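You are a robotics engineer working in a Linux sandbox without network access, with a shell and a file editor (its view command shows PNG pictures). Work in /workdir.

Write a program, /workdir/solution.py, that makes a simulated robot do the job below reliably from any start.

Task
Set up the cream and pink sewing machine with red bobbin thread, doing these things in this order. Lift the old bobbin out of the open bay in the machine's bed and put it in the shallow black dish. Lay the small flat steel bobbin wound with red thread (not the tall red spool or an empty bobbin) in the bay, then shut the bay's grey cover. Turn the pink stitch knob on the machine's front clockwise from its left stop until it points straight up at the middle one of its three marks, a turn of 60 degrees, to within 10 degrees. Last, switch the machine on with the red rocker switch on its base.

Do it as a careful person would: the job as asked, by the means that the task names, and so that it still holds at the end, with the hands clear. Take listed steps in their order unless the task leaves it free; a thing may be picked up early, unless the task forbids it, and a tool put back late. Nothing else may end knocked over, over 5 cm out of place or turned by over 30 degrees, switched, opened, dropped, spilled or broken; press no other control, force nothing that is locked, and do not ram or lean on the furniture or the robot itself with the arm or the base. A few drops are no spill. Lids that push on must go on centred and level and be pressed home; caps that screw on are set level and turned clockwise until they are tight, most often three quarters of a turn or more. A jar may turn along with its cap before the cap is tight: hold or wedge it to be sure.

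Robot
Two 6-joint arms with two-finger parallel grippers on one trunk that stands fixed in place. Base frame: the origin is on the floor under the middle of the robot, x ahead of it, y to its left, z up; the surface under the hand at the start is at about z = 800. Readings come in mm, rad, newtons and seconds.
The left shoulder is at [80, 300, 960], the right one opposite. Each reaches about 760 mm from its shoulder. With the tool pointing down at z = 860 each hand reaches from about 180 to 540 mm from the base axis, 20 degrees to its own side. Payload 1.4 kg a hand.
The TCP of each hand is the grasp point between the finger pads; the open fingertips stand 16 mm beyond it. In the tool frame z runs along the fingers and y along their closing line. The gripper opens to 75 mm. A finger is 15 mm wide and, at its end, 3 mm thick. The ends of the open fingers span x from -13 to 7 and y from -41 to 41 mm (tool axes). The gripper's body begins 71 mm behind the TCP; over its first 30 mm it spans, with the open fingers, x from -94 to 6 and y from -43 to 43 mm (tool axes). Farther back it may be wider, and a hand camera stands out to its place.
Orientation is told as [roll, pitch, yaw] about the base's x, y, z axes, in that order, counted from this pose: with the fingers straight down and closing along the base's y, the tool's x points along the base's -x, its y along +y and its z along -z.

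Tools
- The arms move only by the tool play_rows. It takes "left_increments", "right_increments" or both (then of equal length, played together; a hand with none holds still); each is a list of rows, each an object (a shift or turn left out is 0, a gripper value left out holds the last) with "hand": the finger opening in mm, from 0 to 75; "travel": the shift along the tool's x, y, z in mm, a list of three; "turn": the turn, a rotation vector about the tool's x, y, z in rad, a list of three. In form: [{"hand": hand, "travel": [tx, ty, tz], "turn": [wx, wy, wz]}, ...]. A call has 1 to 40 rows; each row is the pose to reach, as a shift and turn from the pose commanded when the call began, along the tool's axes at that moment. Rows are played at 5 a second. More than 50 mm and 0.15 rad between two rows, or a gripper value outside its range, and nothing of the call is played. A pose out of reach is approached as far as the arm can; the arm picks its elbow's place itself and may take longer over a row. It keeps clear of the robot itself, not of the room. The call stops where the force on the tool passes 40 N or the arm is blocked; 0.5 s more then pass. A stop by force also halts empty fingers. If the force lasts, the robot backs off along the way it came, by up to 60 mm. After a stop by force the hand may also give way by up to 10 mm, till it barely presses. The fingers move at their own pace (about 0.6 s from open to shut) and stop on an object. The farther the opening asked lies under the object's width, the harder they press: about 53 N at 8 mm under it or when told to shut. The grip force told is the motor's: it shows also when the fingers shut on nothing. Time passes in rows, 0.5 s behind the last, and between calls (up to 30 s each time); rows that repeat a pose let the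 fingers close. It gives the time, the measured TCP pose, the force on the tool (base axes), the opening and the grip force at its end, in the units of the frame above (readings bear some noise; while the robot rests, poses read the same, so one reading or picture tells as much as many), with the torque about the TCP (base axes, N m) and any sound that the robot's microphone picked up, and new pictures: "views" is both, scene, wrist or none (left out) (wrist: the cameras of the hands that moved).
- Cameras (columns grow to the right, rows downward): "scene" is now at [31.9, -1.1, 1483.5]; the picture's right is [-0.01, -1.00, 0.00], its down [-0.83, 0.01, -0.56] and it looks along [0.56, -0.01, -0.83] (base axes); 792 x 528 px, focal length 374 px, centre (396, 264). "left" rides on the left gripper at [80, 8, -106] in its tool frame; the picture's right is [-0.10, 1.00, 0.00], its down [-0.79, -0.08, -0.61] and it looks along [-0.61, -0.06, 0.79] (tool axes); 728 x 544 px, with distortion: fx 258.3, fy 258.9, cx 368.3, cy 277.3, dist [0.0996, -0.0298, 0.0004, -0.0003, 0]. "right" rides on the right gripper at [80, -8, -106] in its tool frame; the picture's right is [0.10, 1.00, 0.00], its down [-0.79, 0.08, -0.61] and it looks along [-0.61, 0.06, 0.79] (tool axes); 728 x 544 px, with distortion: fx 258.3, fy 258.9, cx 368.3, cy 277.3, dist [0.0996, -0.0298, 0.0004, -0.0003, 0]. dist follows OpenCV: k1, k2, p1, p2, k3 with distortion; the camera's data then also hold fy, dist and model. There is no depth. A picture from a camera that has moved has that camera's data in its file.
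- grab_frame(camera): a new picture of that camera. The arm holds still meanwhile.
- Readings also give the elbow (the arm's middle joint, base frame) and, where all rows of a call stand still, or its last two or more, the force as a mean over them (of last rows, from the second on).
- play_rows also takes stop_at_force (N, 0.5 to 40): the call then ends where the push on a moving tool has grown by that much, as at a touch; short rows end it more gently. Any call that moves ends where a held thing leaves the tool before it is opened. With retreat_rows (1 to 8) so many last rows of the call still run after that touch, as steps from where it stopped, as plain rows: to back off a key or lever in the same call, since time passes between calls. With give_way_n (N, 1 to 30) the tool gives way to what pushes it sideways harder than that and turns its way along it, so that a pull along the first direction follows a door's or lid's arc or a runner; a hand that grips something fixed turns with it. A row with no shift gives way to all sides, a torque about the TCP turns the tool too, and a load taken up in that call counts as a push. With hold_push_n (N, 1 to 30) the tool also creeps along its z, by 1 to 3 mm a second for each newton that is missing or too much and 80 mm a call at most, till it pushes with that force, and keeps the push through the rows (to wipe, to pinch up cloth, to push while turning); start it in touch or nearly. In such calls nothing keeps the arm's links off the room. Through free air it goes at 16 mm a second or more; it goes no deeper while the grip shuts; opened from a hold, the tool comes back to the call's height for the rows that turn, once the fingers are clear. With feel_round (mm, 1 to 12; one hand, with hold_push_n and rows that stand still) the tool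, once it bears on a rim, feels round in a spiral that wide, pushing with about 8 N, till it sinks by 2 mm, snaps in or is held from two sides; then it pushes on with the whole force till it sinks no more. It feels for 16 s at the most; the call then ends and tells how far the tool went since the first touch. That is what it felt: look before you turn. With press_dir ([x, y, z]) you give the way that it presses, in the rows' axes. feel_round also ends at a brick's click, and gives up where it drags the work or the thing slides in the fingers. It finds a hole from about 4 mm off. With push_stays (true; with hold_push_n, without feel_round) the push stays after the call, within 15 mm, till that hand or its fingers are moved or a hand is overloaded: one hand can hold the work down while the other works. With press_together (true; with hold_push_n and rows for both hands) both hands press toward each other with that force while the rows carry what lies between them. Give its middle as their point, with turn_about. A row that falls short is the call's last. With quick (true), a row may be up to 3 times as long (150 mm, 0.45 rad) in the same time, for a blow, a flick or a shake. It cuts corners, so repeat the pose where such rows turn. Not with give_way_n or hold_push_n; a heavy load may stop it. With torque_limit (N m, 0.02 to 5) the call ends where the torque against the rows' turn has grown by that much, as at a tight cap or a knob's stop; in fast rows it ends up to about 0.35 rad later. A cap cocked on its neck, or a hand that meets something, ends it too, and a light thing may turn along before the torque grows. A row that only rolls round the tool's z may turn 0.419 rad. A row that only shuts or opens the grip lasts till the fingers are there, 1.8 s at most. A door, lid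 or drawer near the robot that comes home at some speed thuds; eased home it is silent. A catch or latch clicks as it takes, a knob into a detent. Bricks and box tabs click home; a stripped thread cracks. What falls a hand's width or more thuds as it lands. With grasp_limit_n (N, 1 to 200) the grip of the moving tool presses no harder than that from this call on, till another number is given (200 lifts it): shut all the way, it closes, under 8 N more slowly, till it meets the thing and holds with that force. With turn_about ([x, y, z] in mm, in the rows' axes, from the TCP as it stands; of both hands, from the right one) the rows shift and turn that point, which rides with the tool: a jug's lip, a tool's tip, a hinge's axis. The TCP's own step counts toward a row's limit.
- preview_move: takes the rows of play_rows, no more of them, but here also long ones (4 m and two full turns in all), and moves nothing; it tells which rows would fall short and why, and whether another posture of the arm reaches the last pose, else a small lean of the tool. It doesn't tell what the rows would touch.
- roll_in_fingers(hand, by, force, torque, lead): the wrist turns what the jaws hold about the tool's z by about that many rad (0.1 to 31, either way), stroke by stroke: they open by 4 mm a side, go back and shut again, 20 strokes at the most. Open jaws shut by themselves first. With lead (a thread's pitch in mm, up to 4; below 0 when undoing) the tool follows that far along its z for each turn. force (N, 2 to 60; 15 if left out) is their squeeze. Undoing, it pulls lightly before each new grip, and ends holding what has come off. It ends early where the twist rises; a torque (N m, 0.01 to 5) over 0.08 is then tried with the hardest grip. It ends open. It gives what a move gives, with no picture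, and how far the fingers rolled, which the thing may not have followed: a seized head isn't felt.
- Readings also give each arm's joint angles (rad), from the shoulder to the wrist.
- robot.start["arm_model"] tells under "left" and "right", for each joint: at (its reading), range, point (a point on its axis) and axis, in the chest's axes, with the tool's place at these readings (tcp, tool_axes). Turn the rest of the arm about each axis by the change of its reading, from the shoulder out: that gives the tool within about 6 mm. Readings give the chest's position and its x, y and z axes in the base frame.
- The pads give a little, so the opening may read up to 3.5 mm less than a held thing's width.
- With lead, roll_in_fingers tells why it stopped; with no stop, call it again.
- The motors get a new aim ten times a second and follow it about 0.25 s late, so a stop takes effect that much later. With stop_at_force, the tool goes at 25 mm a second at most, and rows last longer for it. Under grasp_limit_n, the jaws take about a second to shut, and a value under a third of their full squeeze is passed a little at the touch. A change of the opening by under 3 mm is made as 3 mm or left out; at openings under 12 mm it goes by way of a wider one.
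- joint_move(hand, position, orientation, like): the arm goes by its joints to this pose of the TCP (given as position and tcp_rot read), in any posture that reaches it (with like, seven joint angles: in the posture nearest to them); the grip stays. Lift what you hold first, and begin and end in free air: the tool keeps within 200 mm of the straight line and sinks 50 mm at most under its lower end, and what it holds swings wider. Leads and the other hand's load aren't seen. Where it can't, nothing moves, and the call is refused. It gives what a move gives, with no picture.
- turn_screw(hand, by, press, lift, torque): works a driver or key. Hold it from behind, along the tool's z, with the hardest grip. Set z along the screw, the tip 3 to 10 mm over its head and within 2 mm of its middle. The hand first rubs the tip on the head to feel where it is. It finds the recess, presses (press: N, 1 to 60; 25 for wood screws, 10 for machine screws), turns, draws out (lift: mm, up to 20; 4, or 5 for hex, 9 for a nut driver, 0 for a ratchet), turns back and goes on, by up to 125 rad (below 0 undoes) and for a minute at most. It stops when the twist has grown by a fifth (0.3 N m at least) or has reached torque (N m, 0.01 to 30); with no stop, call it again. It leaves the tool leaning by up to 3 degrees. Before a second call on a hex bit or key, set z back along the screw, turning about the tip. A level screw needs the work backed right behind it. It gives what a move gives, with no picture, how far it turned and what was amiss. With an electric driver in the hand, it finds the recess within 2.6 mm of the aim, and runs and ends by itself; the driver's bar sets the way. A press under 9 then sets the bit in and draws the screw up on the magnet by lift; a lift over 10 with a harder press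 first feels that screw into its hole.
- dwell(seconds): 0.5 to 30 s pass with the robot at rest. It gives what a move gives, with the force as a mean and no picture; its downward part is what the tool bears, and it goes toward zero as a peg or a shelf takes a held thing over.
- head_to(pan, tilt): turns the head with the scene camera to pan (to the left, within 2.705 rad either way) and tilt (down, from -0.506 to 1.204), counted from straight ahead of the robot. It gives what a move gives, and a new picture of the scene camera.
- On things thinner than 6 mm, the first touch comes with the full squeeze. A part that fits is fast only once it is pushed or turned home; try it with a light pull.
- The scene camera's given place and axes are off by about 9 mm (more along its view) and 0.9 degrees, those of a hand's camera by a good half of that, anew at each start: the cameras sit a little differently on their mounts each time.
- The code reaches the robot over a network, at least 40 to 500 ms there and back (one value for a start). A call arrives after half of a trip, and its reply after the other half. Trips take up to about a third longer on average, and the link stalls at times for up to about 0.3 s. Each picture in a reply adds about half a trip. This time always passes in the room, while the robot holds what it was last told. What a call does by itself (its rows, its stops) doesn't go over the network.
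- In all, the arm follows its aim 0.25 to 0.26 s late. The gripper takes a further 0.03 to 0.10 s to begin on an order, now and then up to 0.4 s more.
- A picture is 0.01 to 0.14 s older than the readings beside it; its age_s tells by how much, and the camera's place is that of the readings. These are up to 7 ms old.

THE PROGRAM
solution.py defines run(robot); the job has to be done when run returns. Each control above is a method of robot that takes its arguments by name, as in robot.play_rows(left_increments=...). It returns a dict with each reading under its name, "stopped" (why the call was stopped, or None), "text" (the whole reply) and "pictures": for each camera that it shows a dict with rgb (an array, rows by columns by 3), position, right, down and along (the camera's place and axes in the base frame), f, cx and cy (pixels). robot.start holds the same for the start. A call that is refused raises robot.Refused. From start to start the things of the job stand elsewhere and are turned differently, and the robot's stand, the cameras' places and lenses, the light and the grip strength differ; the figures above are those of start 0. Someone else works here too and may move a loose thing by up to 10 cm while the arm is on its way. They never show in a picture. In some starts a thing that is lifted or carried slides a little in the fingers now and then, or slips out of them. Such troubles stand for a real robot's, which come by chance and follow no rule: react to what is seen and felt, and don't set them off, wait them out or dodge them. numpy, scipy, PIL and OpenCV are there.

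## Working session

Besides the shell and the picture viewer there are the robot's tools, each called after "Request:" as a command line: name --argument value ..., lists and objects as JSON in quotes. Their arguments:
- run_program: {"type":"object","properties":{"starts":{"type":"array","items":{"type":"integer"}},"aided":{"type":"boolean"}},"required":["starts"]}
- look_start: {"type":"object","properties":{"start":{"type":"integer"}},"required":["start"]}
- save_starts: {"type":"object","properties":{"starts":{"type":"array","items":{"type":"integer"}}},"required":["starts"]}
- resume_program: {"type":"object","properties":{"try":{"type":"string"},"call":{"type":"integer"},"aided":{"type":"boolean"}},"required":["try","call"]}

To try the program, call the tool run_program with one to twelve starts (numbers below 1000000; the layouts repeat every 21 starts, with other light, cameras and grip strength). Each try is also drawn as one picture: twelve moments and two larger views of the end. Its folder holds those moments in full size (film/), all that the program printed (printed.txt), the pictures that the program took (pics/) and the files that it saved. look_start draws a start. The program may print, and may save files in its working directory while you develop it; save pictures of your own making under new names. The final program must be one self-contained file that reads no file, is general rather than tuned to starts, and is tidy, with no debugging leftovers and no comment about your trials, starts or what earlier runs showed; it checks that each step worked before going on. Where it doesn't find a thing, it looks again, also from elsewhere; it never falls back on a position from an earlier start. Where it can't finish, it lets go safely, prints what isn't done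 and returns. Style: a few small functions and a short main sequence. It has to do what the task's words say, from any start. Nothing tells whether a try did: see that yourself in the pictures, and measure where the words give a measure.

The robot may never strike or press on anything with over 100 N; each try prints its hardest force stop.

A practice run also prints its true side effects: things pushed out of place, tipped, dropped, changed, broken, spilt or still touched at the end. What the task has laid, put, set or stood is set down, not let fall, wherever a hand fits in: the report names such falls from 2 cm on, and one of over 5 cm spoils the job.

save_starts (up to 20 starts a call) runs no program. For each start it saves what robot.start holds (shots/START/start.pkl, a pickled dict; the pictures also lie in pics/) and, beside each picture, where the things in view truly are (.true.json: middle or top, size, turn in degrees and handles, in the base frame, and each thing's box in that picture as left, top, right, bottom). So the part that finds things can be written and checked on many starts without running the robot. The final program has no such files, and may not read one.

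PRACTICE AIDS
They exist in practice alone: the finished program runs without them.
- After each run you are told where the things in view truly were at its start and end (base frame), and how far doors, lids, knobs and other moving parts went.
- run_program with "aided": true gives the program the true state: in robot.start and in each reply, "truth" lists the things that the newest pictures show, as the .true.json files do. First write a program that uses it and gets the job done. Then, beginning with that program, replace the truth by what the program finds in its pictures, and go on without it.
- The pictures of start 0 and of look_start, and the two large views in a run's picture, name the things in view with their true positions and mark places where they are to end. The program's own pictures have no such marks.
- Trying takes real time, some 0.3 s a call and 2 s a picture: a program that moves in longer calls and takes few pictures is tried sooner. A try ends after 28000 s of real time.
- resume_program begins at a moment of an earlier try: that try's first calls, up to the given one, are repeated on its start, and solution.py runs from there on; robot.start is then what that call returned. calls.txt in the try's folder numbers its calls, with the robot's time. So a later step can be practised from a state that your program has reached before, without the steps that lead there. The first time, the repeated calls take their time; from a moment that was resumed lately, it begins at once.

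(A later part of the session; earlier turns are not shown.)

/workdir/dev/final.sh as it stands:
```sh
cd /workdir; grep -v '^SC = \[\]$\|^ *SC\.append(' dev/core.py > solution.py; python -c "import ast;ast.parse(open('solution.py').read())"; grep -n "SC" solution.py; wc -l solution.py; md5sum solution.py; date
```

Request:
run_program --starts '[114,130,131,132,133,134]' --aided true

```text
start 114: the program ran to its end; ended at 269 s after 166 calls; force stops 0; side effects: none; picture: runs/023_start114/film.png
truly, at the start (base frame, mm): fitted bobbin middle [540.0, 40.0, 849.0], turned 90.0 degrees; coin dish top [340.0, -130.0, 804.0], turned 90.0 degrees; red bobbin middle [416.0, 10.0, 806.0], turned -99.0 degrees; bobbin bay top [540.0, 40.0, 843.0], turned -90.0 degrees; bobbin cover middle [569.0, 40.0, 896.0], turned to 100.0 degrees (shut 0.0, open 100.0); stitch dial middle [563.0, -110.0, 990.0], turned to 0.0 degrees (shut 0.0, open 120.0); sewing machine power switch middle [512.0, -140.0, 829.0], turned to -12.0 degrees (shut -12.0, open 12.0); denim pocket middle [361.0, 382.0, 801.0], its own corners [[435.0, 324.0, 801.0], [418.0, 451.0, 801.0], [290.0, 439.0, 801.0], [308.0, 312.0, 801.0]], 100% lying open; worn knee panel middle [352.0, 203.0, 801.0], its own corners [[411.0, 121.0, 801.0], [431.0, 258.0, 801.0], [296.0, 282.0, 801.0], [276.0, 146.0, 801.0]], 100% lying open; red thread spool middle [505.0, -240.0, 827.0], turned -90.0 degrees; empty bobbin middle [515.0, -360.0, 806.0], turned -90.0 degrees; coin dish middle [340.0, -130.0, 807.0], turned 90.0 degrees; pin cushion middle [341.0, -501.0, 819.0]; sewing bench upper left drawer middle [415.0, -405.0, 689.0], slid to 0.0 (shut 0.0, open 328.0); sewing bench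 upper far left drawer middle [415.0, 185.0, 689.0], slid to 0.0 (shut 0.0, open 328.0); presser foot lever middle [572.0, 192.0, 1000.0], turned to 0.2 degrees (shut 0.0, open 50.0)
truly, at the end (base frame, mm): fitted bobbin middle [339.0, -129.0, 810.0], turned 88.0 degrees; coin dish top [340.0, -130.0, 804.0], turned 90.0 degrees; bobbin bay top [540.0, 40.0, 843.0], turned -90.0 degrees; bobbin cover middle [528.0, 40.0, 863.0], turned to -0.0 degrees (shut 0.0, open 100.0); stitch dial middle [563.0, -110.0, 990.0], turned to 0.0 degrees (shut 0.0, open 120.0); sewing machine power switch middle [512.0, -140.0, 829.0], turned to -12.0 degrees (shut -12.0, open 12.0); pin cushion middle [341.0, -501.0, 819.0]; worn knee panel middle [352.0, 203.0, 801.0], its own corners [[411.0, 121.0, 801.0], [431.0, 258.0, 801.0], [296.0, 282.0, 801.0], [276.0, 146.0, 801.0]], 100% lying open; denim pocket middle [361.0, 382.0, 801.0], its own corners [[435.0, 324.0, 801.0], [418.0, 451.0, 801.0], [290.0, 439.0, 801.0], [308.0, 312.0, 801.0]], 100% lying open; empty bobbin middle [515.0, -400.0, 806.0], turned -90.0 degrees; empty bobbin middle [515.0, -360.0, 806.0], turned -90.0 degrees; stock ribbon reel middle [445.0, -600.0, 812.0], turned -90.0 degrees; sewing bench upper left drawer middle [415.0, -405.0, 689.0], slid to 0.0 (shut 0.0, open 328.0); presser foot lever middle [572.0, 192.0, 999.0], turned to 0.8 degrees (shut 0.0, open 50.0); red thread spool middle [505.0, -240.0, 827.0], turned -90.0 degrees; sewing machine sew key middle [577.0, 142.0, 990.0], slid to -0.0 (shut 0.0, open 3.0)
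truly, parts that move: bobbin cover turns from 0 (shut) to 100 (open) degrees: 100 at the start, -0 to 100 on the way, -0 at the end; stitch dial turns from 0 (shut) to 120 (open) degrees: 0 at the start, 0 to 0 on the way, 0 at the end; sewing machine power switch turns from -12 (shut) to 12 (open) degrees: -12 at the start, -12 to -12 on the way, -12 at the end; sewing bench upper left drawer slides from 0 (shut) to 328 (open) mm: 0 at the start, 0 to 0 on the way, 0 at the end; sewing bench upper far left drawer slides from 0 (shut) to 328 (open) mm: 0 at the start, 0 to 0 on the way, 0 at the end; presser foot lever turns from 0 (shut) to 50 (open) degrees: 0.2 at the start, 0.2 to 0.8 on the way, 0.8 at the end; sewing machine sew key slides from 0 (shut) to 3 (open) mm: -0 at the start, -0 to -0 on the way, -0 at the end; sewing machine needle bar slides from 0 (shut) to 12 (open) mm: -0 at the start, -0 to -0 on the way, -0 at the end
Trying again: the fingers lost the cover's tab

start 130: the program ran to its end; ended at 257 s after 166 calls; force stops 0; side effects: none; picture: runs/023_start130/film.png
truly, at the start (base frame, mm): fitted bobbin middle [540.0, 40.0, 849.0], turned 90.0 degrees; coin dish top [340.0, -130.0, 804.0], turned 90.0 degrees; red bobbin middle [282.0, 89.0, 806.0], turned 137.0 degrees; bobbin bay top [540.0, 40.0, 843.0], turned -90.0 degrees; bobbin cover middle [569.0, 40.0, 896.0], turned to 100.0 degrees (shut 0.0, open 100.0); stitch dial middle [563.0, -110.0, 990.0], turned to 0.0 degrees (shut 0.0, open 120.0); sewing machine power switch middle [512.0, -140.0, 829.0], turned to -12.0 degrees (shut -12.0, open 12.0); denim pocket middle [361.0, 382.0, 801.0], its own corners [[435.0, 324.0, 801.0], [418.0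, 451.0, 801.0], [290.0, 439.0, 801.0], [308.0, 312.0, 801.0]], 100% lying open; worn knee panel middle [352.0, 203.0, 801.0], its own corners [[411.0, 121.0, 801.0], [431.0, 258.0, 801.0], [296.0, 282.0, 801.0], [276.0, 146.0, 801.0]], 100% lying open; red thread spool middle [505.0, -240.0, 827.0], turned -90.0 degrees; empty bobbin middle [515.0, -360.0, 806.0], turned -90.0 degrees; coin dish middle [340.0, -130.0, 807.0], turned 90.0 degrees; pin cushion middle [341.0, -501.0, 819.0]; sewing bench upper left drawer middle [415.0, -405.0, 689.0], slid to 0.0 (shut 0.0, open 328.0); sewing bench upper far left drawer middle [415.0, 185.0, 689.0], slid to 0.0 (shut 0.0, open 328.0); presser foot lever middle [572.0, 192.0, 1000.0], turned to 0.2 degrees (shut 0.0, open 50.0)
truly, at the end (base frame, mm): fitted bobbin middle [341.0, -132.0, 810.0], turned 89.0 degrees; coin dish top [340.0, -130.0, 804.0], turned 90.0 degrees; bobbin bay top [540.0, 40.0, 843.0], turned -90.0 degrees; bobbin cover middle [528.0, 40.0, 863.0], turned to -0.0 degrees (shut 0.0, open 100.0); stitch dial middle [563.0, -110.0, 990.0], turned to 0.0 degrees (shut 0.0, open 120.0); sewing machine power switch middle [512.0, -140.0, 829.0], turned to -12.0 degrees (shut -12.0, open 12.0); pin cushion middle [341.0, -501.0, 819.0]; worn knee panel middle [352.0, 203.0, 801.0], its own corners [[411.0, 121.0, 801.0], [431.0, 258.0, 801.0], [296.0, 282.0, 801.0], [276.0, 146.0, 801.0]], 100% lying open; denim pocket middle [361.0, 382.0, 801.0], its own corners [[435.0, 324.0, 801.0], [418.0, 451.0, 801.0], [290.0, 439.0, 801.0], [308.0, 312.0, 801.0]], 100% lying open; empty bobbin middle [515.0, -400.0, 806.0], turned -90.0 degrees; empty bobbin middle [515.0, -360.0, 806.0], turned -90.0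 degrees; stock ribbon reel middle [445.0, -600.0, 812.0], turned -90.0 degrees; presser foot lever middle [572.0, 192.0, 999.0], turned to 0.8 degrees (shut 0.0, open 50.0); sewing bench upper left drawer middle [415.0, -405.0, 689.0], slid to 0.0 (shut 0.0, open 328.0); sewing machine sew key middle [577.0, 142.0, 990.0], slid to -0.0 (shut 0.0, open 3.0); red thread spool middle [505.0, -240.0, 827.0], turned -90.0 degrees
truly, parts that move: bobbin cover turns from 0 (shut) to 100 (open) degrees: 100 at the start, -0 to 100 on the way, -0 at the end; stitch dial turns from 0 (shut) to 120 (open) degrees: 0 at the start, 0 to 0 on the way, 0 at the end; sewing machine power switch turns from -12 (shut) to 12 (open) degrees: -12 at the start, -12 to -12 on the way, -12 at the end; sewing bench upper left drawer slides from 0 (shut) to 328 (open) mm: 0 at the start, 0 to 0 on the way, 0 at the end; sewing bench upper far left drawer slides from 0 (shut) to 328 (open) mm: 0 at the start, 0 to 0 on the way, 0 at the end; presser foot lever turns from 0 (shut) to 50 (open) degrees: 0.2 at the start, 0.2 to 0.8 on the way, 0.8 at the end; sewing machine sew key slides from 0 (shut) to 3 (open) mm: -0 at the start, -0 to -0 on the way, -0 at the end; sewing machine needle bar slides from 0 (shut) to 12 (open) mm: -0 at the start, -0 to -0 on the way, -0 at the end
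Trying again: the fingers lost the cover's tab

start 131: the program ran to its end; ended at 221 s after 161 calls; force stops 0; side effects: none; picture: runs/023_start131/film.png
truly, at the start (base frame, mm): fitted bobbin middle [540.0, 40.0, 849.0], turned 90.0 degrees; coin dish top [340.0, -130.0, 804.0], turned 90.0 degrees; red bobbin middle [412.0, 42.0, 806.0], turned 71.0 degrees; bobbin bay top [540.0, 40.0, 843.0], turned -90.0 degrees; bobbin cover middle [569.0, 40.0, 896.0], turned to 100.0 degrees (shut 0.0, open 100.0); stitch dial middle [563.0, -110.0, 990.0], turned to 0.0 degrees (shut 0.0, open 120.0); sewing machine power switch middle [512.0, -140.0, 829.0], turned to -12.0 degrees (shut -12.0, open 12.0); denim pocket middle [361.0, 382.0, 801.0], its own corners [[435.0, 324.0, 801.0], [418.0, 451.0, 801.0], [290.0, 439.0, 801.0], [308.0, 312.0, 801.0]], 100% lying open; red thread spool middle [505.0, -240.0, 827.0], turned -90.0 degrees; worn knee panel middle [352.0, 203.0, 801.0], its own corners [[411.0, 121.0, 801.0], [431.0, 258.0, 801.0], [296.0, 282.0, 801.0], [276.0, 146.0, 801.0]], 100% lying open; empty bobbin middle [515.0, -360.0, 806.0], turned -90.0 degrees; coin dish middle [340.0, -130.0, 807.0], turned 90.0 degrees; pin cushion middle [341.0, -501.0, 819.0]; sewing bench upper left drawer middle [415.0, -405.0, 689.0], slid to 0.0 (shut 0.0, open 328.0); sewing bench upper far left drawer middle [415.0, 185.0, 689.0], slid to 0.0 (shut 0.0, open 328.0); presser foot lever middle [572.0, 192.0, 1000.0], turned to 0.2 degrees (shut 0.0, open 50.0)
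truly, at the end (base frame, mm): fitted bobbin middle [337.0, -131.0, 810.0], turned 90.0 degrees; coin dish top [340.0, -130.0, 804.0], turned 90.0 degrees; bobbin bay top [540.0, 40.0, 843.0], turned -90.0 degrees; bobbin cover middle [528.0, 40.0, 863.0], turned to -0.0 degrees (shut 0.0, open 100.0); stitch dial middle [563.0, -110.0, 990.0], turned to 0.0 degrees (shut 0.0, open 120.0); sewing machine power switch middle [512.0, -140.0, 829.0], turned to -12.0 degrees (shut -12.0, open 12.0); pin cushion middle [341.0, -501.0, 819.0]; worn knee panel middle [352.0, 203.0, 801.0], its own corners [[411.0, 121.0, 801.0], [431.0, 258.0, 801.0], [296.0, 282.0, 801.0], [276.0, 146.0, 801.0]], 100% lying open; denim pocket middle [361.0, 382.0, 801.0], its own corners [[435.0, 324.0, 801.0], [418.0, 451.0, 801.0], [290.0, 439.0, 801.0], [308.0, 312.0, 801.0]], 100% lying open; empty bobbin middle [515.0, -400.0, 806.0], turned -90.0 degrees; empty bobbin middle [515.0, -360.0, 806.0], turned -90.0 degrees; stock ribbon reel middle [445.0, -600.0, 812.0], turned -90.0 degrees; presser foot lever middle [572.0, 192.0, 999.0], turned to 0.7 degrees (shut 0.0, open 50.0); sewing bench upper left drawer middle [415.0, -405.0, 689.0], slid to 0.0 (shut 0.0, open 328.0); sewing machine sew key middle [577.0, 142.0, 990.0], slid to -0.0 (shut 0.0, open 3.0); red thread spool middle [505.0, -240.0, 827.0], turned -90.0 degrees
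truly, parts that move: bobbin cover turns from 0 (shut) to 100 (open) degrees: 100 at the start, -0 to 100 on the way, -0 at the end; stitch dial turns from 0 (shut) to 120 (open) degrees: 0 at the start, 0 to 0 on the way, 0 at the end; sewing machine power switch turns from -12 (shut) to 12 (open) degrees: -12 at the start, -12 to -12 on the way, -12 at the end; sewing bench upper left drawer slides from 0 (shut) to 328 (open) mm: 0 at the start, 0 to 0 on the way, 0 at the end; sewing bench upper far left drawer slides from 0 (shut) to 328 (open) mm: 0 at the start, 0 to 0 on the way, 0 at the end; presser foot lever turns from 0 (shut) to 50 (open) degrees: 0.2 at the start, 0.2 to 0.7 on the way, 0.7 at the end; sewing machine sew key slides from 0 (shut) to 3 (open) mm: -0 at the start, -0 to -0 on the way, -0 at the end; sewing machine needle bar slides from 0 (shut) to 12 (open) mm: -0 at the start, -0 to -0 on the way, -0 at the end
Trying again: the fingers lost the cover's tab

start 132: the program ran to its end; ended at 213 s after 157 calls; force stops 0; side effects: none; picture: runs/023_start132/film.png
truly, at the start (base frame, mm): fitted bobbin middle [540.0, 40.0, 849.0], turned 90.0 degrees; coin dish top [340.0, -130.0, 804.0], turned 90.0 degrees; red bobbin middle [362.0, -10.0, 806.0], turned 159.0 degrees; bobbin bay top [540.0, 40.0, 843.0], turned -90.0 degrees; bobbin cover middle [569.0, 40.0, 896.0], turned to 100.0 degrees (shut 0.0, open 100.0); stitch dial middle [563.0, -110.0, 990.0], turned to 0.0 degrees (shut 0.0, open 120.0); sewing machine power switch middle [512.0, -140.0, 829.0], turned to -12.0 degrees (shut -12.0, open 12.0); denim pocket middle [361.0, 382.0, 801.0], its own corners [[435.0, 324.0, 801.0], [418.0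, 451.0, 801.0], [290.0, 439.0, 801.0], [308.0, 312.0, 801.0]], 100% lying open; red thread spool middle [505.0, -240.0, 827.0], turned -90.0 degrees; worn knee panel middle [352.0, 203.0, 801.0], its own corners [[411.0, 121.0, 801.0], [431.0, 258.0, 801.0], [296.0, 282.0, 801.0], [276.0, 146.0, 801.0]], 100% lying open; empty bobbin middle [515.0, -360.0, 806.0], turned -90.0 degrees; coin dish middle [340.0, -130.0, 807.0], turned 90.0 degrees; pin cushion middle [341.0, -501.0, 819.0]; sewing bench upper left drawer middle [415.0, -405.0, 689.0], slid to 0.0 (shut 0.0, open 328.0); sewing bench upper far left drawer middle [415.0, 185.0, 689.0], slid to 0.0 (shut 0.0, open 328.0); presser foot lever middle [572.0, 192.0, 1000.0], turned to 0.2 degrees (shut 0.0, open 50.0)
truly, at the end (base frame, mm): fitted bobbin middle [339.0, -129.0, 810.0], turned 89.0 degrees; coin dish top [340.0, -130.0, 804.0], turned 90.0 degrees; bobbin bay top [540.0, 40.0, 843.0], turned -90.0 degrees; bobbin cover middle [528.0, 40.0, 863.0], turned to -0.0 degrees (shut 0.0, open 100.0); stitch dial middle [563.0, -110.0, 990.0], turned to 0.0 degrees (shut 0.0, open 120.0); sewing machine power switch middle [512.0, -140.0, 829.0], turned to -12.0 degrees (shut -12.0, open 12.0); pin cushion middle [341.0, -501.0, 819.0]; worn knee panel middle [352.0, 203.0, 801.0], its own corners [[411.0, 121.0, 801.0], [431.0, 258.0, 801.0], [296.0, 282.0, 801.0], [276.0, 146.0, 801.0]], 100% lying open; denim pocket middle [361.0, 382.0, 801.0], its own corners [[435.0, 324.0, 801.0], [418.0, 451.0, 801.0], [290.0, 439.0, 801.0], [308.0, 312.0, 801.0]], 100% lying open; empty bobbin middle [515.0, -400.0, 806.0], turned -90.0 degrees; empty bobbin middle [515.0, -360.0, 806.0], turned -90.0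 degrees; stock ribbon reel middle [445.0, -600.0, 812.0], turned -90.0 degrees; presser foot lever middle [572.0, 192.0, 999.0], turned to 0.7 degrees (shut 0.0, open 50.0); sewing bench upper left drawer middle [415.0, -405.0, 689.0], slid to 0.0 (shut 0.0, open 328.0); red thread spool middle [505.0, -240.0, 827.0], turned -90.0 degrees; sewing machine sew key middle [577.0, 142.0, 990.0], slid to -0.0 (shut 0.0, open 3.0)
truly, parts that move: bobbin cover turns from 0 (shut) to 100 (open) degrees: 100 at the start, -0 to 100 on the way, -0 at the end; stitch dial turns from 0 (shut) to 120 (open) degrees: 0 at the start, 0 to 0 on the way, 0 at the end; sewing machine power switch turns from -12 (shut) to 12 (open) degrees: -12 at the start, -12 to -12 on the way, -12 at the end; sewing bench upper left drawer slides from 0 (shut) to 328 (open) mm: 0 at the start, 0 to 0 on the way, 0 at the end; sewing bench upper far left drawer slides from 0 (shut) to 328 (open) mm: 0 at the start, 0 to 0 on the way, 0 at the end; presser foot lever turns from 0 (shut) to 50 (open) degrees: 0.2 at the start, 0.2 to 0.7 on the way, 0.7 at the end; sewing machine sew key slides from 0 (shut) to 3 (open) mm: -0 at the start, -0 to -0 on the way, -0 at the end; sewing machine needle bar slides from 0 (shut) to 12 (open) mm: -0 at the start, -0 to -0 on the way, -0 at the end
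Trying again: the fingers lost the cover's tab

start 133: the program ran to its end; ended at 218 s after 163 calls; force stops 0; side effects: none; picture: runs/023_start133/film.png
truly, at the start (base frame, mm): fitted bobbin middle [540.0, -10.0, 849.0], turned 90.0 degrees; coin dish top [340.0, -180.0, 804.0], turned 90.0 degrees; red bobbin middle [405.0, 51.0, 806.0], turned 48.0 degrees; bobbin bay top [540.0, -10.0, 843.0], turned -90.0 degrees; bobbin cover middle [569.0, -10.0, 896.0], turned to 100.0 degrees (shut 0.0, open 100.0); stitch dial middle [563.0, -160.0, 990.0], turned to 0.0 degrees (shut 0.0, open 120.0); sewing machine power switch middle [512.0, -190.0, 829.0], turned to -12.0 degrees (shut -12.0, open 12.0); denim pocket middle [361.0, 332.0, 801.0], its own corners [[435.0, 274.0, 801.0], [418.0, 401.0, 801.0], [290.0, 389.0, 801.0], [308.0, 262.0, 801.0]], 100% lying open; red thread spool middle [505.0, -290.0, 827.0], turned -90.0 degrees; coin dish middle [340.0, -180.0, 807.0], turned 90.0 degrees; worn knee panel middle [352.0, 153.0, 801.0], its own corners [[411.0, 71.0, 801.0], [431.0, 208.0, 801.0], [296.0, 232.0, 801.0], [276.0, 96.0, 801.0]], 100% lying open; empty bobbin middle [515.0, -450.0, 806.0], turned -90.0 degrees; skirt hem panel middle [621.0, 331.0, 800.0], its own corners [[744.0, 275.0, 801.0], [738.0, 394.0, 801.0], [502.0, 383.0, 801.0], [507.0, 264.0, 801.0]], 100% lying open; sewing bench upper left drawer middle [415.0, -455.0, 689.0], slid to 0.0 (shut 0.0, open 328.0); sewing bench upper far left drawer middle [415.0, 135.0, 689.0], slid to 0.0 (shut 0.0, open 328.0); pin cushion middle [341.0, -551.0, 819.0]
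truly, at the end (base frame, mm): fitted bobbin middle [341.0, -182.0, 810.0], turned 70.0 degrees; coin dish top [340.0, -180.0, 804.0], turned 90.0 degrees; bobbin bay top [540.0, -10.0, 843.0], turned -90.0 degrees; bobbin cover middle [528.0, -10.0, 863.0], turned to -0.0 degrees (shut 0.0, open 100.0); stitch dial middle [563.0, -160.0, 990.0], turned to 0.0 degrees (shut 0.0, open 120.0); sewing machine power switch middle [512.0, -190.0, 829.0], turned to -12.0 degrees (shut -12.0, open 12.0); pin cushion middle [341.0, -551.0, 819.0]; worn knee panel middle [352.0, 153.0, 801.0], its own corners [[411.0, 72.0, 801.0], [431.0, 208.0, 801.0], [296.0, 232.0, 801.0], [276.0, 96.0, 801.0]], 100% lying open; denim pocket middle [361.0, 332.0, 801.0], its own corners [[435.0, 274.0, 801.0], [418.0, 401.0, 801.0], [290.0, 389.0, 801.0], [308.0, 262.0, 801.0]], 100% lying open; empty bobbin middle [515.0, -450.0, 806.0], turned -90.0 degrees; empty bobbin middle [515.0, -410.0, 806.0], turned -90.0 degrees; presser foot lever middle [572.0, 142.0, 999.0], turned to 0.7 degrees (shut 0.0, open 50.0); red thread spool middle [505.0, -290.0, 827.0], turned -90.0 degrees; sewing bench upper left drawer middle [415.0, -455.0, 689.0], slid to 0.0 (shut 0.0, open 328.0); sewing machine sew key middle [577.0, 92.0, 990.0], slid to -0.0 (shut 0.0, open 3.0); stock ribbon reel middle [445.0, -650.0, 812.0], turned -90.0 degrees
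truly, parts that move: bobbin cover turns from 0 (shut) to 100 (open) degrees: 100 at the start, -0 to 100 on the way, -0 at the end; stitch dial turns from 0 (shut) to 120 (open) degrees: 0 at the start, 0 to 0 on the way, 0 at the end; sewing machine power switch turns from -12 (shut) to 12 (open) degrees: -12 at the start, -12 to -12 on the way, -12 at the end; sewing bench upper left drawer slides from 0 (shut) to 328 (open) mm: 0 at the start, 0 to 0 on the way, 0 at the end; sewing bench upper far left drawer slides from 0 (shut) to 328 (open) mm: 0 at the start, 0 to 0 on the way, 0 at the end; presser foot lever turns from 0 (shut) to 50 (open) degrees: 0.2 at the start, 0.2 to 0.7 on the way, 0.7 at the end; sewing machine sew key slides from 0 (shut) to 3 (open) mm: -0 at the start, -0 to -0 on the way, -0 at the end; sewing machine needle bar slides from 0 (shut) to 12 (open) mm: -0 at the start, -0 to -0 on the way, -0 at the end
Trying again: the fingers lost the cover's tab

start 134: the program ran to its end; ended at 235 s after 163 calls; force stops 0; side effects: none; picture: runs/023_start134/film.png
truly, at the start (base frame, mm): fitted bobbin middle [590.0, 190.0, 849.0], turned 90.0 degrees; coin dish top [390.0, 20.0, 804.0], turned 90.0 degrees; red bobbin middle [361.0, 221.0, 806.0], turned 114.0 degrees; bobbin bay top [590.0, 190.0, 843.0], turned -90.0 degrees; bobbin cover middle [619.0, 190.0, 896.0], turned to 100.0 degrees (shut 0.0, open 100.0); stitch dial middle [613.0, 40.0, 990.0], turned to 0.0 degrees (shut 0.0, open 120.0); sewing machine power switch middle [562.0, 10.0, 829.0], turned to -12.0 degrees (shut -12.0, open 12.0); pin cushion middle [391.0, -351.0, 819.0]; worn knee panel middle [402.0, 353.0, 801.0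], its own corners [[461.0, 271.0, 801.0], [481.0, 408.0, 801.0], [346.0, 432.0, 801.0], [326.0, 296.0, 801.0]], 100% lying open; empty bobbin middle [565.0, -250.0, 806.0], turned -90.0 degrees; stock ribbon reel middle [495.0, -450.0, 812.0], turned -90.0 degrees; empty bobbin middle [565.0, -210.0, 806.0], turned -90.0 degrees; sewing bench upper left drawer middle [465.0, -255.0, 689.0], slid to 0.0 (shut 0.0, open 328.0); sewing bench upper far left drawer middle [465.0, 335.0, 689.0], slid to 0.0 (shut 0.0, open 328.0); sewing machine sew key middle [627.0, 292.0, 990.0], slid to -0.0 (shut 0.0, open 3.0); denim pocket middle [411.0, 532.0, 801.0], its own corners [[485.0, 474.0, 801.0], [468.0, 601.0, 801.0], [340.0, 589.0, 801.0], [358.0, 462.0, 801.0]], 100% lying open
truly, at the end (base frame, mm): fitted bobbin middle [389.0, 18.0, 810.0], turned 89.0 degrees; coin dish top [390.0, 20.0, 804.0], turned 90.0 degrees; bobbin bay top [590.0, 190.0, 843.0], turned -90.0 degrees; bobbin cover middle [578.0, 190.0, 863.0], turned to -0.0 degrees (shut 0.0, open 100.0); stitch dial middle [613.0, 40.0, 990.0], turned to 0.0 degrees (shut 0.0, open 120.0); sewing machine power switch middle [562.0, 10.0, 829.0], turned to -12.0 degrees (shut -12.0, open 12.0); pin cushion middle [391.0, -351.0, 819.0]; denim pocket middle [411.0, 532.0, 801.0], its own corners [[485.0, 474.0, 801.0], [468.0, 601.0, 801.0], [340.0, 589.0, 801.0], [358.0, 462.0, 801.0]], 100% lying open; worn knee panel middle [402.0, 353.0, 801.0], its own corners [[461.0, 271.0, 801.0], [481.0, 408.0, 801.0], [346.0, 432.0, 801.0], [326.0, 296.0, 801.0]], 100% lying open; stock ribbon reel middle [495.0, -450.0, 812.0], turned -90.0 degrees; empty reel middle [495.0, -570.0, 812.0], turned -90.0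 degrees; presser foot lever middle [622.0, 342.0, 999.0], turned to 0.7 degrees (shut 0.0, open 50.0); sewing machine sew key middle [627.0, 292.0, 990.0], slid to -0.0 (shut 0.0, open 3.0); sewing bench upper far left drawer middle [465.0, 335.0, 689.0], slid to 0.0 (shut 0.0, open 328.0); sewing machine needle bar middle [667.0, 290.0, 914.0], slid to -0.0 (shut 0.0, open 12.0); skirt hem panel middle [671.0, 531.0, 800.0], its own corners [[794.0, 475.0, 801.0], [788.0, 594.0, 801.0], [552.0, 583.0, 801.0], [557.0, 464.0, 801.0]], 100% lying open
truly, parts that move: bobbin cover turns from 0 (shut) to 100 (open) degrees: 100 at the start, -0 to 100 on the way, -0 at the end; stitch dial turns from 0 (shut) to 120 (open) degrees: 0 at the start, 0 to 0 on the way, 0 at the end; sewing machine power switch turns from -12 (shut) to 12 (open) degrees: -12 at the start, -12 to -12 on the way, -12 at the end; sewing bench upper left drawer slides from 0 (shut) to 328 (open) mm: 0 at the start, 0 to 0 on the way, 0 at the end; sewing bench upper far left drawer slides from 0 (shut) to 328 (open) mm: 0 at the start, 0 to 0 on the way, 0 at the end; sewing machine sew key slides from 0 (shut) to 3 (open) mm: -0 at the start, -0 to -0 on the way, -0 at the end; presser foot lever turns from 0 (shut) to 50 (open) degrees: 0.2 at the start, 0.2 to 0.7 on the way, 0.7 at the end; sewing machine needle bar slides from 0 (shut) to 12 (open) mm: -0 at the start, -0 to -0 on the way, -0 at the end
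Trying again: the fingers lost the cover's tab
```

```bash
cd /workdir && sh dev/final.sh; for f in runs/023*/trace.txt; do echo $f; sed -n '/== shut_cover/,$p' $f | grep -E "cover_angle|LET GO|TROUBLE|LOOK.*cover|heard|stopped" | sed -E 's/tip.*(cover=[-0-9.]+).*/\1/' | cut -c1-110 | tr '\n' '|'; echo; done
```

```text
851 solution.py
b0528201c0ffd274eeb0e6ff5fdb0e19  solution.py
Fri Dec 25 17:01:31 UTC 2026
runs/023_start114/trace.txt
99 l LOOK 0.74 cover=100.0|> cover_angle 88 0.34|101 l LOOK 0.85 cover=100.0|104 l LOOK 0.86 cover=100.0|?? LET GO|!! TROUBLE shut_cover the fingers lost the cover's tab|124 l LOOK 0.82 cover=72.7|> cover_angle 76 0.66|126 l LOOK 0.79 cover=76.7|129 l LOOK 0.84 cover=91.4|161 l 257.8 tip [-5.3 -1.4 859.1] lag [-3 4 -11] F [0 0 2] g 0.0 heard: thud|164 l LOOK 0.76 cover=-0.0|> cover_angle 0 0.48|
runs/023_start130/trace.txt
100 l LOOK 0.76 cover=100.0|> cover_angle 103 0.39|102 l LOOK 0.89 cover=100.0|105 l LOOK 0.77 cover=100.0|?? LET GO|!! TROUBLE shut_cover the fingers lost the cover's tab|125 l LOOK 0.76 cover=84.3|> cover_angle 93 0.37|127 l LOOK 0.85 cover=84.3|130 l LOOK 0.75 cover=92.9|160 l 242.5 tip [-7.9 0. 862.4] lag [-1 1 -9] F [-1 1 2] g 0.0 heard: thud|164 l LOOK 0.75 cover=-0.0|> cover_angle 1 0.35|
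runs/023_start131/trace.txt
95 l LOOK 0.73 cover=100.0|> cover_angle 103 0.26|97 l LOOK 0.84 cover=100.0|100 l LOOK 0.76 cover=100.0|?? LET GO|!! TROUBLE shut_cover the fingers lost the cover's tab|122 l LOOK 0.80 cover=67.1|> cover_angle 67 0.64|124 l LOOK 0.84 cover=67.1|127 l LOOK 0.88 cover=67.1|159 l LOOK 0.68 cover=-0.0|> cover_angle 0 0.42|
runs/023_start132/trace.txt
93 l LOOK 0.73 cover=100.0|> cover_angle 102 0.49|95 l LOOK 0.86 cover=100.0|98 l LOOK 0.76 cover=100.0|?? LET GO|!! TROUBLE shut_cover the fingers lost the cover's tab|119 l LOOK 0.80 cover=66.0|> cover_angle 69 0.54|121 l LOOK 0.84 cover=66.0|124 l LOOK 0.84 cover=66.0|150 l 196.4 tip [-8. 0.5 865.4] lag [1 2 -7] F [0 -1 2] g 0.0 heard: thud|155 l LOOK 0.77 cover=-0.0|> cover_angle 0 0.64|
runs/023_start133/trace.txt
98 l LOOK 0.75 cover=100.0|> cover_angle 100 0.46|100 l LOOK 0.81 cover=100.0|103 l LOOK 0.67 cover=100.0|?? LET GO|!! TROUBLE shut_cover the fingers lost the cover's tab|124 l LOOK 0.85 cover=71.3|> cover_angle 71 0.69|126 l LOOK 0.86 cover=71.3|129 l LOOK 0.82 cover=71.3|158 l 208.5 tip [-7.2 -1.3 857.8] lag [-1 2 -9] F [-1 0 1] g 0.0 heard: thud|161 l LOOK 0.74 cover=-0.0|> cover_angle -3 0.54|
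runs/023_start134/trace.txt
98 l LOOK 0.78 cover=100.0|> cover_angle 102 0.58|100 l LOOK 0.86 cover=100.0|105 l LOOK 0.84 cover=100.0|?? LET GO|!! TROUBLE shut_cover the fingers lost the cover's tab|126 l LOOK 0.77 cover=72.5|> cover_angle 71 0.57|128 l LOOK 0.86 cover=72.5|131 l LOOK 0.88 cover=72.5|156 l 217.1 tip [-8.2 0.1 866.1] lag [-2 1 -5] F [0 0 1] g 0.0 heard: thud|161 l LOOK 0.78 cover=-0.0|> cover_angle 0 0.61|
```

Request:
run_program --starts '[200,201,202,203,204,205,206,207,208,209,210,211]'

```text
start 200: the program ran to its end; ended at 302 s after 182 calls; force stops 0; side effects: none; picture: runs/024_start200/film.png
truly, at the start (base frame, mm): fitted bobbin middle [540.0, -10.0, 849.0], turned 90.0 degrees; coin dish top [340.0, -180.0, 804.0], turned 90.0 degrees; red bobbin middle [336.0, -11.0, 806.0], turned 117.0 degrees; bobbin bay top [540.0, -10.0, 843.0], turned -90.0 degrees; bobbin cover middle [569.0, -10.0, 896.0], turned to 100.0 degrees (shut 0.0, open 100.0); stitch dial middle [563.0, -160.0, 990.0], turned to 0.0 degrees (shut 0.0, open 120.0); sewing machine power switch middle [512.0, -190.0, 829.0], turned to -12.0 degrees (shut -12.0, open 12.0); denim pocket middle [361.0, 332.0, 801.0], its own corners [[435.0, 274.0, 801.0], [418.0, 401.0, 801.0], [290.0, 389.0, 801.0], [308.0, 262.0, 801.0]], 100% lying open; red thread spool middle [505.0, -290.0, 827.0], turned -90.0 degrees; coin dish middle [340.0, -180.0, 807.0], turned 90.0 degrees; worn knee panel middle [352.0, 153.0, 801.0], its own corners [[411.0, 71.0, 801.0], [431.0, 208.0, 801.0], [296.0, 232.0, 801.0], [276.0, 96.0, 801.0]], 100% lying open; empty bobbin middle [515.0, -450.0, 806.0], turned -90.0 degrees; skirt hem panel middle [621.0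, 331.0, 800.0], its own corners [[744.0, 275.0, 801.0], [738.0, 394.0, 801.0], [502.0, 383.0, 801.0], [507.0, 264.0, 801.0]], 100% lying open; sewing bench upper left drawer middle [415.0, -455.0, 689.0], slid to 0.0 (shut 0.0, open 328.0); sewing bench upper far left drawer middle [415.0, 135.0, 689.0], slid to 0.0 (shut 0.0, open 328.0); presser foot lever middle [572.0, 142.0, 1000.0], turned to 0.2 degrees (shut 0.0, open 50.0)
truly, at the end (base frame, mm): fitted bobbin middle [339.0, -183.0, 810.0], turned 70.0 degrees; coin dish top [340.0, -180.0, 804.0], turned 90.0 degrees; bobbin bay top [540.0, -10.0, 843.0], turned -90.0 degrees; bobbin cover middle [528.0, -10.0, 863.0], turned to -0.0 degrees (shut 0.0, open 100.0); stitch dial middle [563.0, -160.0, 990.0], turned to 60.3 degrees (shut 0.0, open 120.0); sewing machine power switch middle [512.0, -190.0, 831.0], turned to 12.0 degrees (shut -12.0, open 12.0); denim pocket middle [361.0, 332.0, 801.0], its own corners [[435.0, 274.0, 801.0], [418.0, 401.0, 801.0], [290.0, 389.0, 801.0], [308.0, 262.0, 801.0]], 100% lying open; worn knee panel middle [352.0, 153.0, 801.0], its own corners [[411.0, 71.0, 801.0], [431.0, 208.0, 801.0], [296.0, 232.0, 801.0], [276.0, 96.0, 801.0]], 100% lying open; red thread spool middle [505.0, -290.0, 827.0], turned -90.0 degrees; coin dish middle [340.0, -180.0, 807.0], turned 90.0 degrees; empty bobbin middle [515.0, -410.0, 806.0], turned -90.0 degrees; presser foot lever middle [572.0, 142.0, 999.0], turned to 0.9 degrees (shut 0.0, open 50.0); pin cushion middle [341.0, -551.0, 819.0]; empty bobbin middle [515.0, -450.0, 806.0], turned -90.0 degrees; sewing machine sew key middle [577.0, 92.0, 990.0], slid to -0.0 (shut 0.0, open 3.0); sewing bench upper left drawer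 middle [415.0, -455.0, 689.0], slid to 0.0 (shut 0.0, open 328.0)
truly, parts that move: bobbin cover turns from 0 (shut) to 100 (open) degrees: 100 at the start, -0 to 100 on the way, -0 at the end; stitch dial turns from 0 (shut) to 120 (open) degrees: 0 at the start, 0 to 60.3 on the way, 60.3 at the end; sewing machine power switch turns from -12 (shut) to 12 (open) degrees: -12 at the start, -12 to 12 on the way, 12 at the end; sewing bench upper left drawer slides from 0 (shut) to 328 (open) mm: 0 at the start, 0 to 0 on the way, 0 at the end; sewing bench upper far left drawer slides from 0 (shut) to 328 (open) mm: 0 at the start, 0 to 0 on the way, 0 at the end; presser foot lever turns from 0 (shut) to 50 (open) degrees: 0.2 at the start, 0.2 to 0.9 on the way, 0.9 at the end; sewing machine sew key slides from 0 (shut) to 3 (open) mm: -0 at the start, -0 to -0 on the way, -0 at the end; sewing machine needle bar slides from 0 (shut) to 12 (open) mm: -0 at the start, -0 to -0 on the way, -0 at the end

start 201: the program ran to its end; ended at 254 s after 179 calls; force stops 0; side effects: none; picture: runs/024_start201/film.png
truly, at the start (base frame, mm): fitted bobbin middle [540.0, 40.0, 849.0], turned 90.0 degrees; coin dish top [340.0, -130.0, 804.0], turned 90.0 degrees; red bobbin middle [455.0, 34.0, 806.0], turned 117.0 degrees; bobbin bay top [540.0, 40.0, 843.0], turned -90.0 degrees; bobbin cover middle [569.0, 40.0, 896.0], turned to 100.0 degrees (shut 0.0, open 100.0); stitch dial middle [563.0, -110.0, 990.0], turned to 0.0 degrees (shut 0.0, open 120.0); sewing machine power switch middle [512.0, -140.0, 829.0], turned to -12.0 degrees (shut -12.0, open 12.0); denim pocket middle [361.0, 382.0, 801.0], its own corners [[435.0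, 324.0, 801.0], [418.0, 451.0, 801.0], [290.0, 439.0, 801.0], [308.0, 312.0, 801.0]], 100% lying open; red thread spool middle [505.0, -240.0, 827.0], turned -90.0 degrees; worn knee panel middle [352.0, 203.0, 801.0], its own corners [[411.0, 121.0, 801.0], [431.0, 258.0, 801.0], [296.0, 282.0, 801.0], [276.0, 146.0, 801.0]], 100% lying open; empty bobbin middle [515.0, -360.0, 806.0], turned -90.0 degrees; coin dish middle [340.0, -130.0, 807.0], turned 90.0 degrees; pin cushion middle [341.0, -501.0, 819.0]; sewing bench upper left drawer middle [415.0, -405.0, 689.0], slid to 0.0 (shut 0.0, open 328.0); sewing bench upper far left drawer middle [415.0, 185.0, 689.0], slid to 0.0 (shut 0.0, open 328.0); presser foot lever middle [572.0, 192.0, 1000.0], turned to 0.2 degrees (shut 0.0, open 50.0)
truly, at the end (base frame, mm): fitted bobbin middle [338.0, -130.0, 810.0], turned 90.0 degrees; coin dish top [340.0, -130.0, 804.0], turned 90.0 degrees; bobbin bay top [540.0, 40.0, 843.0], turned -90.0 degrees; bobbin cover middle [528.0, 40.0, 863.0], turned to -0.0 degrees (shut 0.0, open 100.0); stitch dial middle [563.0, -110.0, 990.0], turned to 59.7 degrees (shut 0.0, open 120.0); sewing machine power switch middle [512.0, -140.0, 831.0], turned to 12.0 degrees (shut -12.0, open 12.0); denim pocket middle [361.0, 382.0, 801.0], its own corners [[435.0, 324.0, 801.0], [418.0, 451.0, 801.0], [290.0, 439.0, 801.0], [308.0, 312.0, 801.0]], 100% lying open; worn knee panel middle [352.0, 203.0, 801.0], its own corners [[411.0, 121.0, 801.0], [431.0, 258.0, 801.0], [296.0, 282.0, 801.0], [276.0, 146.0, 801.0]], 100% lying open; red thread spool middle [505.0, -240.0, 827.0], turned -90.0 degrees; coin dish middle [340.0, -130.0, 807.0], turned 90.0 degrees; empty bobbin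 middle [515.0, -360.0, 806.0], turned -90.0 degrees; presser foot lever middle [572.0, 192.0, 999.0], turned to 0.8 degrees (shut 0.0, open 50.0); pin cushion middle [341.0, -501.0, 819.0]; empty bobbin middle [515.0, -400.0, 806.0], turned -90.0 degrees; sewing machine sew key middle [577.0, 142.0, 990.0], slid to -0.0 (shut 0.0, open 3.0); sewing bench upper far left drawer middle [415.0, 185.0, 689.0], slid to 0.0 (shut 0.0, open 328.0)
truly, parts that move: bobbin cover turns from 0 (shut) to 100 (open) degrees: 100 at the start, -0 to 100 on the way, -0 at the end; stitch dial turns from 0 (shut) to 120 (open) degrees: 0 at the start, 0 to 59.7 on the way, 59.7 at the end; sewing machine power switch turns from -12 (shut) to 12 (open) degrees: -12 at the start, -12 to 12 on the way, 12 at the end; sewing bench upper left drawer slides from 0 (shut) to 328 (open) mm: 0 at the start, 0 to 0 on the way, 0 at the end; sewing bench upper far left drawer slides from 0 (shut) to 328 (open) mm: 0 at the start, 0 to 0 on the way, 0 at the end; presser foot lever turns from 0 (shut) to 50 (open) degrees: 0.2 at the start, 0.2 to 0.8 on the way, 0.8 at the end; sewing machine sew key slides from 0 (shut) to 3 (open) mm: -0 at the start, -0 to -0 on the way, -0 at the end; sewing machine needle bar slides from 0 (shut) to 12 (open) mm: -0 at the start, -0 to -0 on the way, -0 at the end

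start 202: the program ran to its end; ended at 257 s after 173 calls; force stops 0; side effects: none; picture: runs/024_start202/film.png
truly, at the start (base frame, mm): fitted bobbin middle [590.0, 40.0, 849.0], turned 90.0 degrees; coin dish top [390.0, -130.0, 804.0], turned 90.0 degrees; red bobbin middle [509.0, -37.0, 806.0], turned 25.0 degrees; bobbin bay top [590.0, 40.0, 843.0], turned -90.0 degrees; bobbin cover middle [619.0, 40.0, 896.0], turned to 100.0 degrees (shut 0.0, open 100.0); stitch dial middle [613.0, -110.0, 990.0], turned to 0.0 degrees (shut 0.0, open 120.0); sewing machine power switch middle [562.0, -140.0, 829.0], turned to -12.0 degrees (shut -12.0, open 12.0); denim pocket middle [411.0, 382.0, 801.0], its own corners [[485.0, 324.0, 801.0], [468.0, 451.0, 801.0], [340.0, 439.0, 801.0], [358.0, 312.0, 801.0]], 100% lying open; worn knee panel middle [402.0, 203.0, 801.0], its own corners [[461.0, 121.0, 801.0], [481.0, 258.0, 801.0], [346.0, 282.0, 801.0], [326.0, 146.0, 801.0]], 100% lying open; red thread spool middle [555.0, -240.0, 827.0], turned -90.0 degrees; coin dish middle [390.0, -130.0, 807.0], turned 90.0 degrees; empty bobbin middle [565.0, -360.0, 806.0], turned -90.0 degrees; pin cushion middle [391.0, -501.0, 819.0]; sewing bench upper left drawer middle [465.0, -405.0, 689.0], slid to 0.0 (shut 0.0, open 328.0); sewing bench upper far left drawer middle [465.0, 185.0, 689.0], slid to 0.0 (shut 0.0, open 328.0); presser foot lever middle [622.0, 192.0, 1000.0], turned to 0.2 degrees (shut 0.0, open 50.0)
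truly, at the end (base frame, mm): fitted bobbin middle [388.0, -130.0, 810.0], turned 90.0 degrees; coin dish top [390.0, -130.0, 804.0], turned 90.0 degrees; bobbin bay top [590.0, 40.0, 843.0], turned -90.0 degrees; bobbin cover middle [578.0, 40.0, 863.0], turned to -0.0 degrees (shut 0.0, open 100.0); stitch dial middle [613.0, -110.0, 990.0], turned to 59.8 degrees (shut 0.0, open 120.0); sewing machine power switch middle [562.0, -140.0, 831.0], turned to 12.0 degrees (shut -12.0, open 12.0); worn knee panel middle [402.0, 203.0, 801.0], its own corners [[461.0, 121.0, 801.0], [481.0, 258.0, 801.0], [346.0, 282.0, 801.0], [326.0, 146.0, 801.0]], 100% lying open; denim pocket middle [411.0, 382.0, 801.0], its own corners [[485.0, 324.0, 801.0], [468.0, 451.0, 801.0], [340.0, 439.0, 801.0], [358.0, 312.0, 801.0]], 100% lying open; red thread spool middle [555.0, -240.0, 827.0], turned -90.0 degrees; coin dish middle [390.0, -130.0, 807.0], turned 90.0 degrees; empty bobbin middle [565.0, -360.0, 806.0], turned -90.0 degrees; presser foot lever middle [622.0, 192.0, 999.0], turned to 0.8 degrees (shut 0.0, open 50.0); pin cushion middle [391.0, -501.0, 819.0]; empty bobbin middle [565.0, -400.0, 806.0], turned -90.0 degrees; sewing machine sew key middle [627.0, 142.0, 990.0], slid to -0.0 (shut 0.0, open 3.0); sewing bench upper far left drawer middle [465.0, 185.0, 689.0], slid to 0.0 (shut 0.0, open 328.0)
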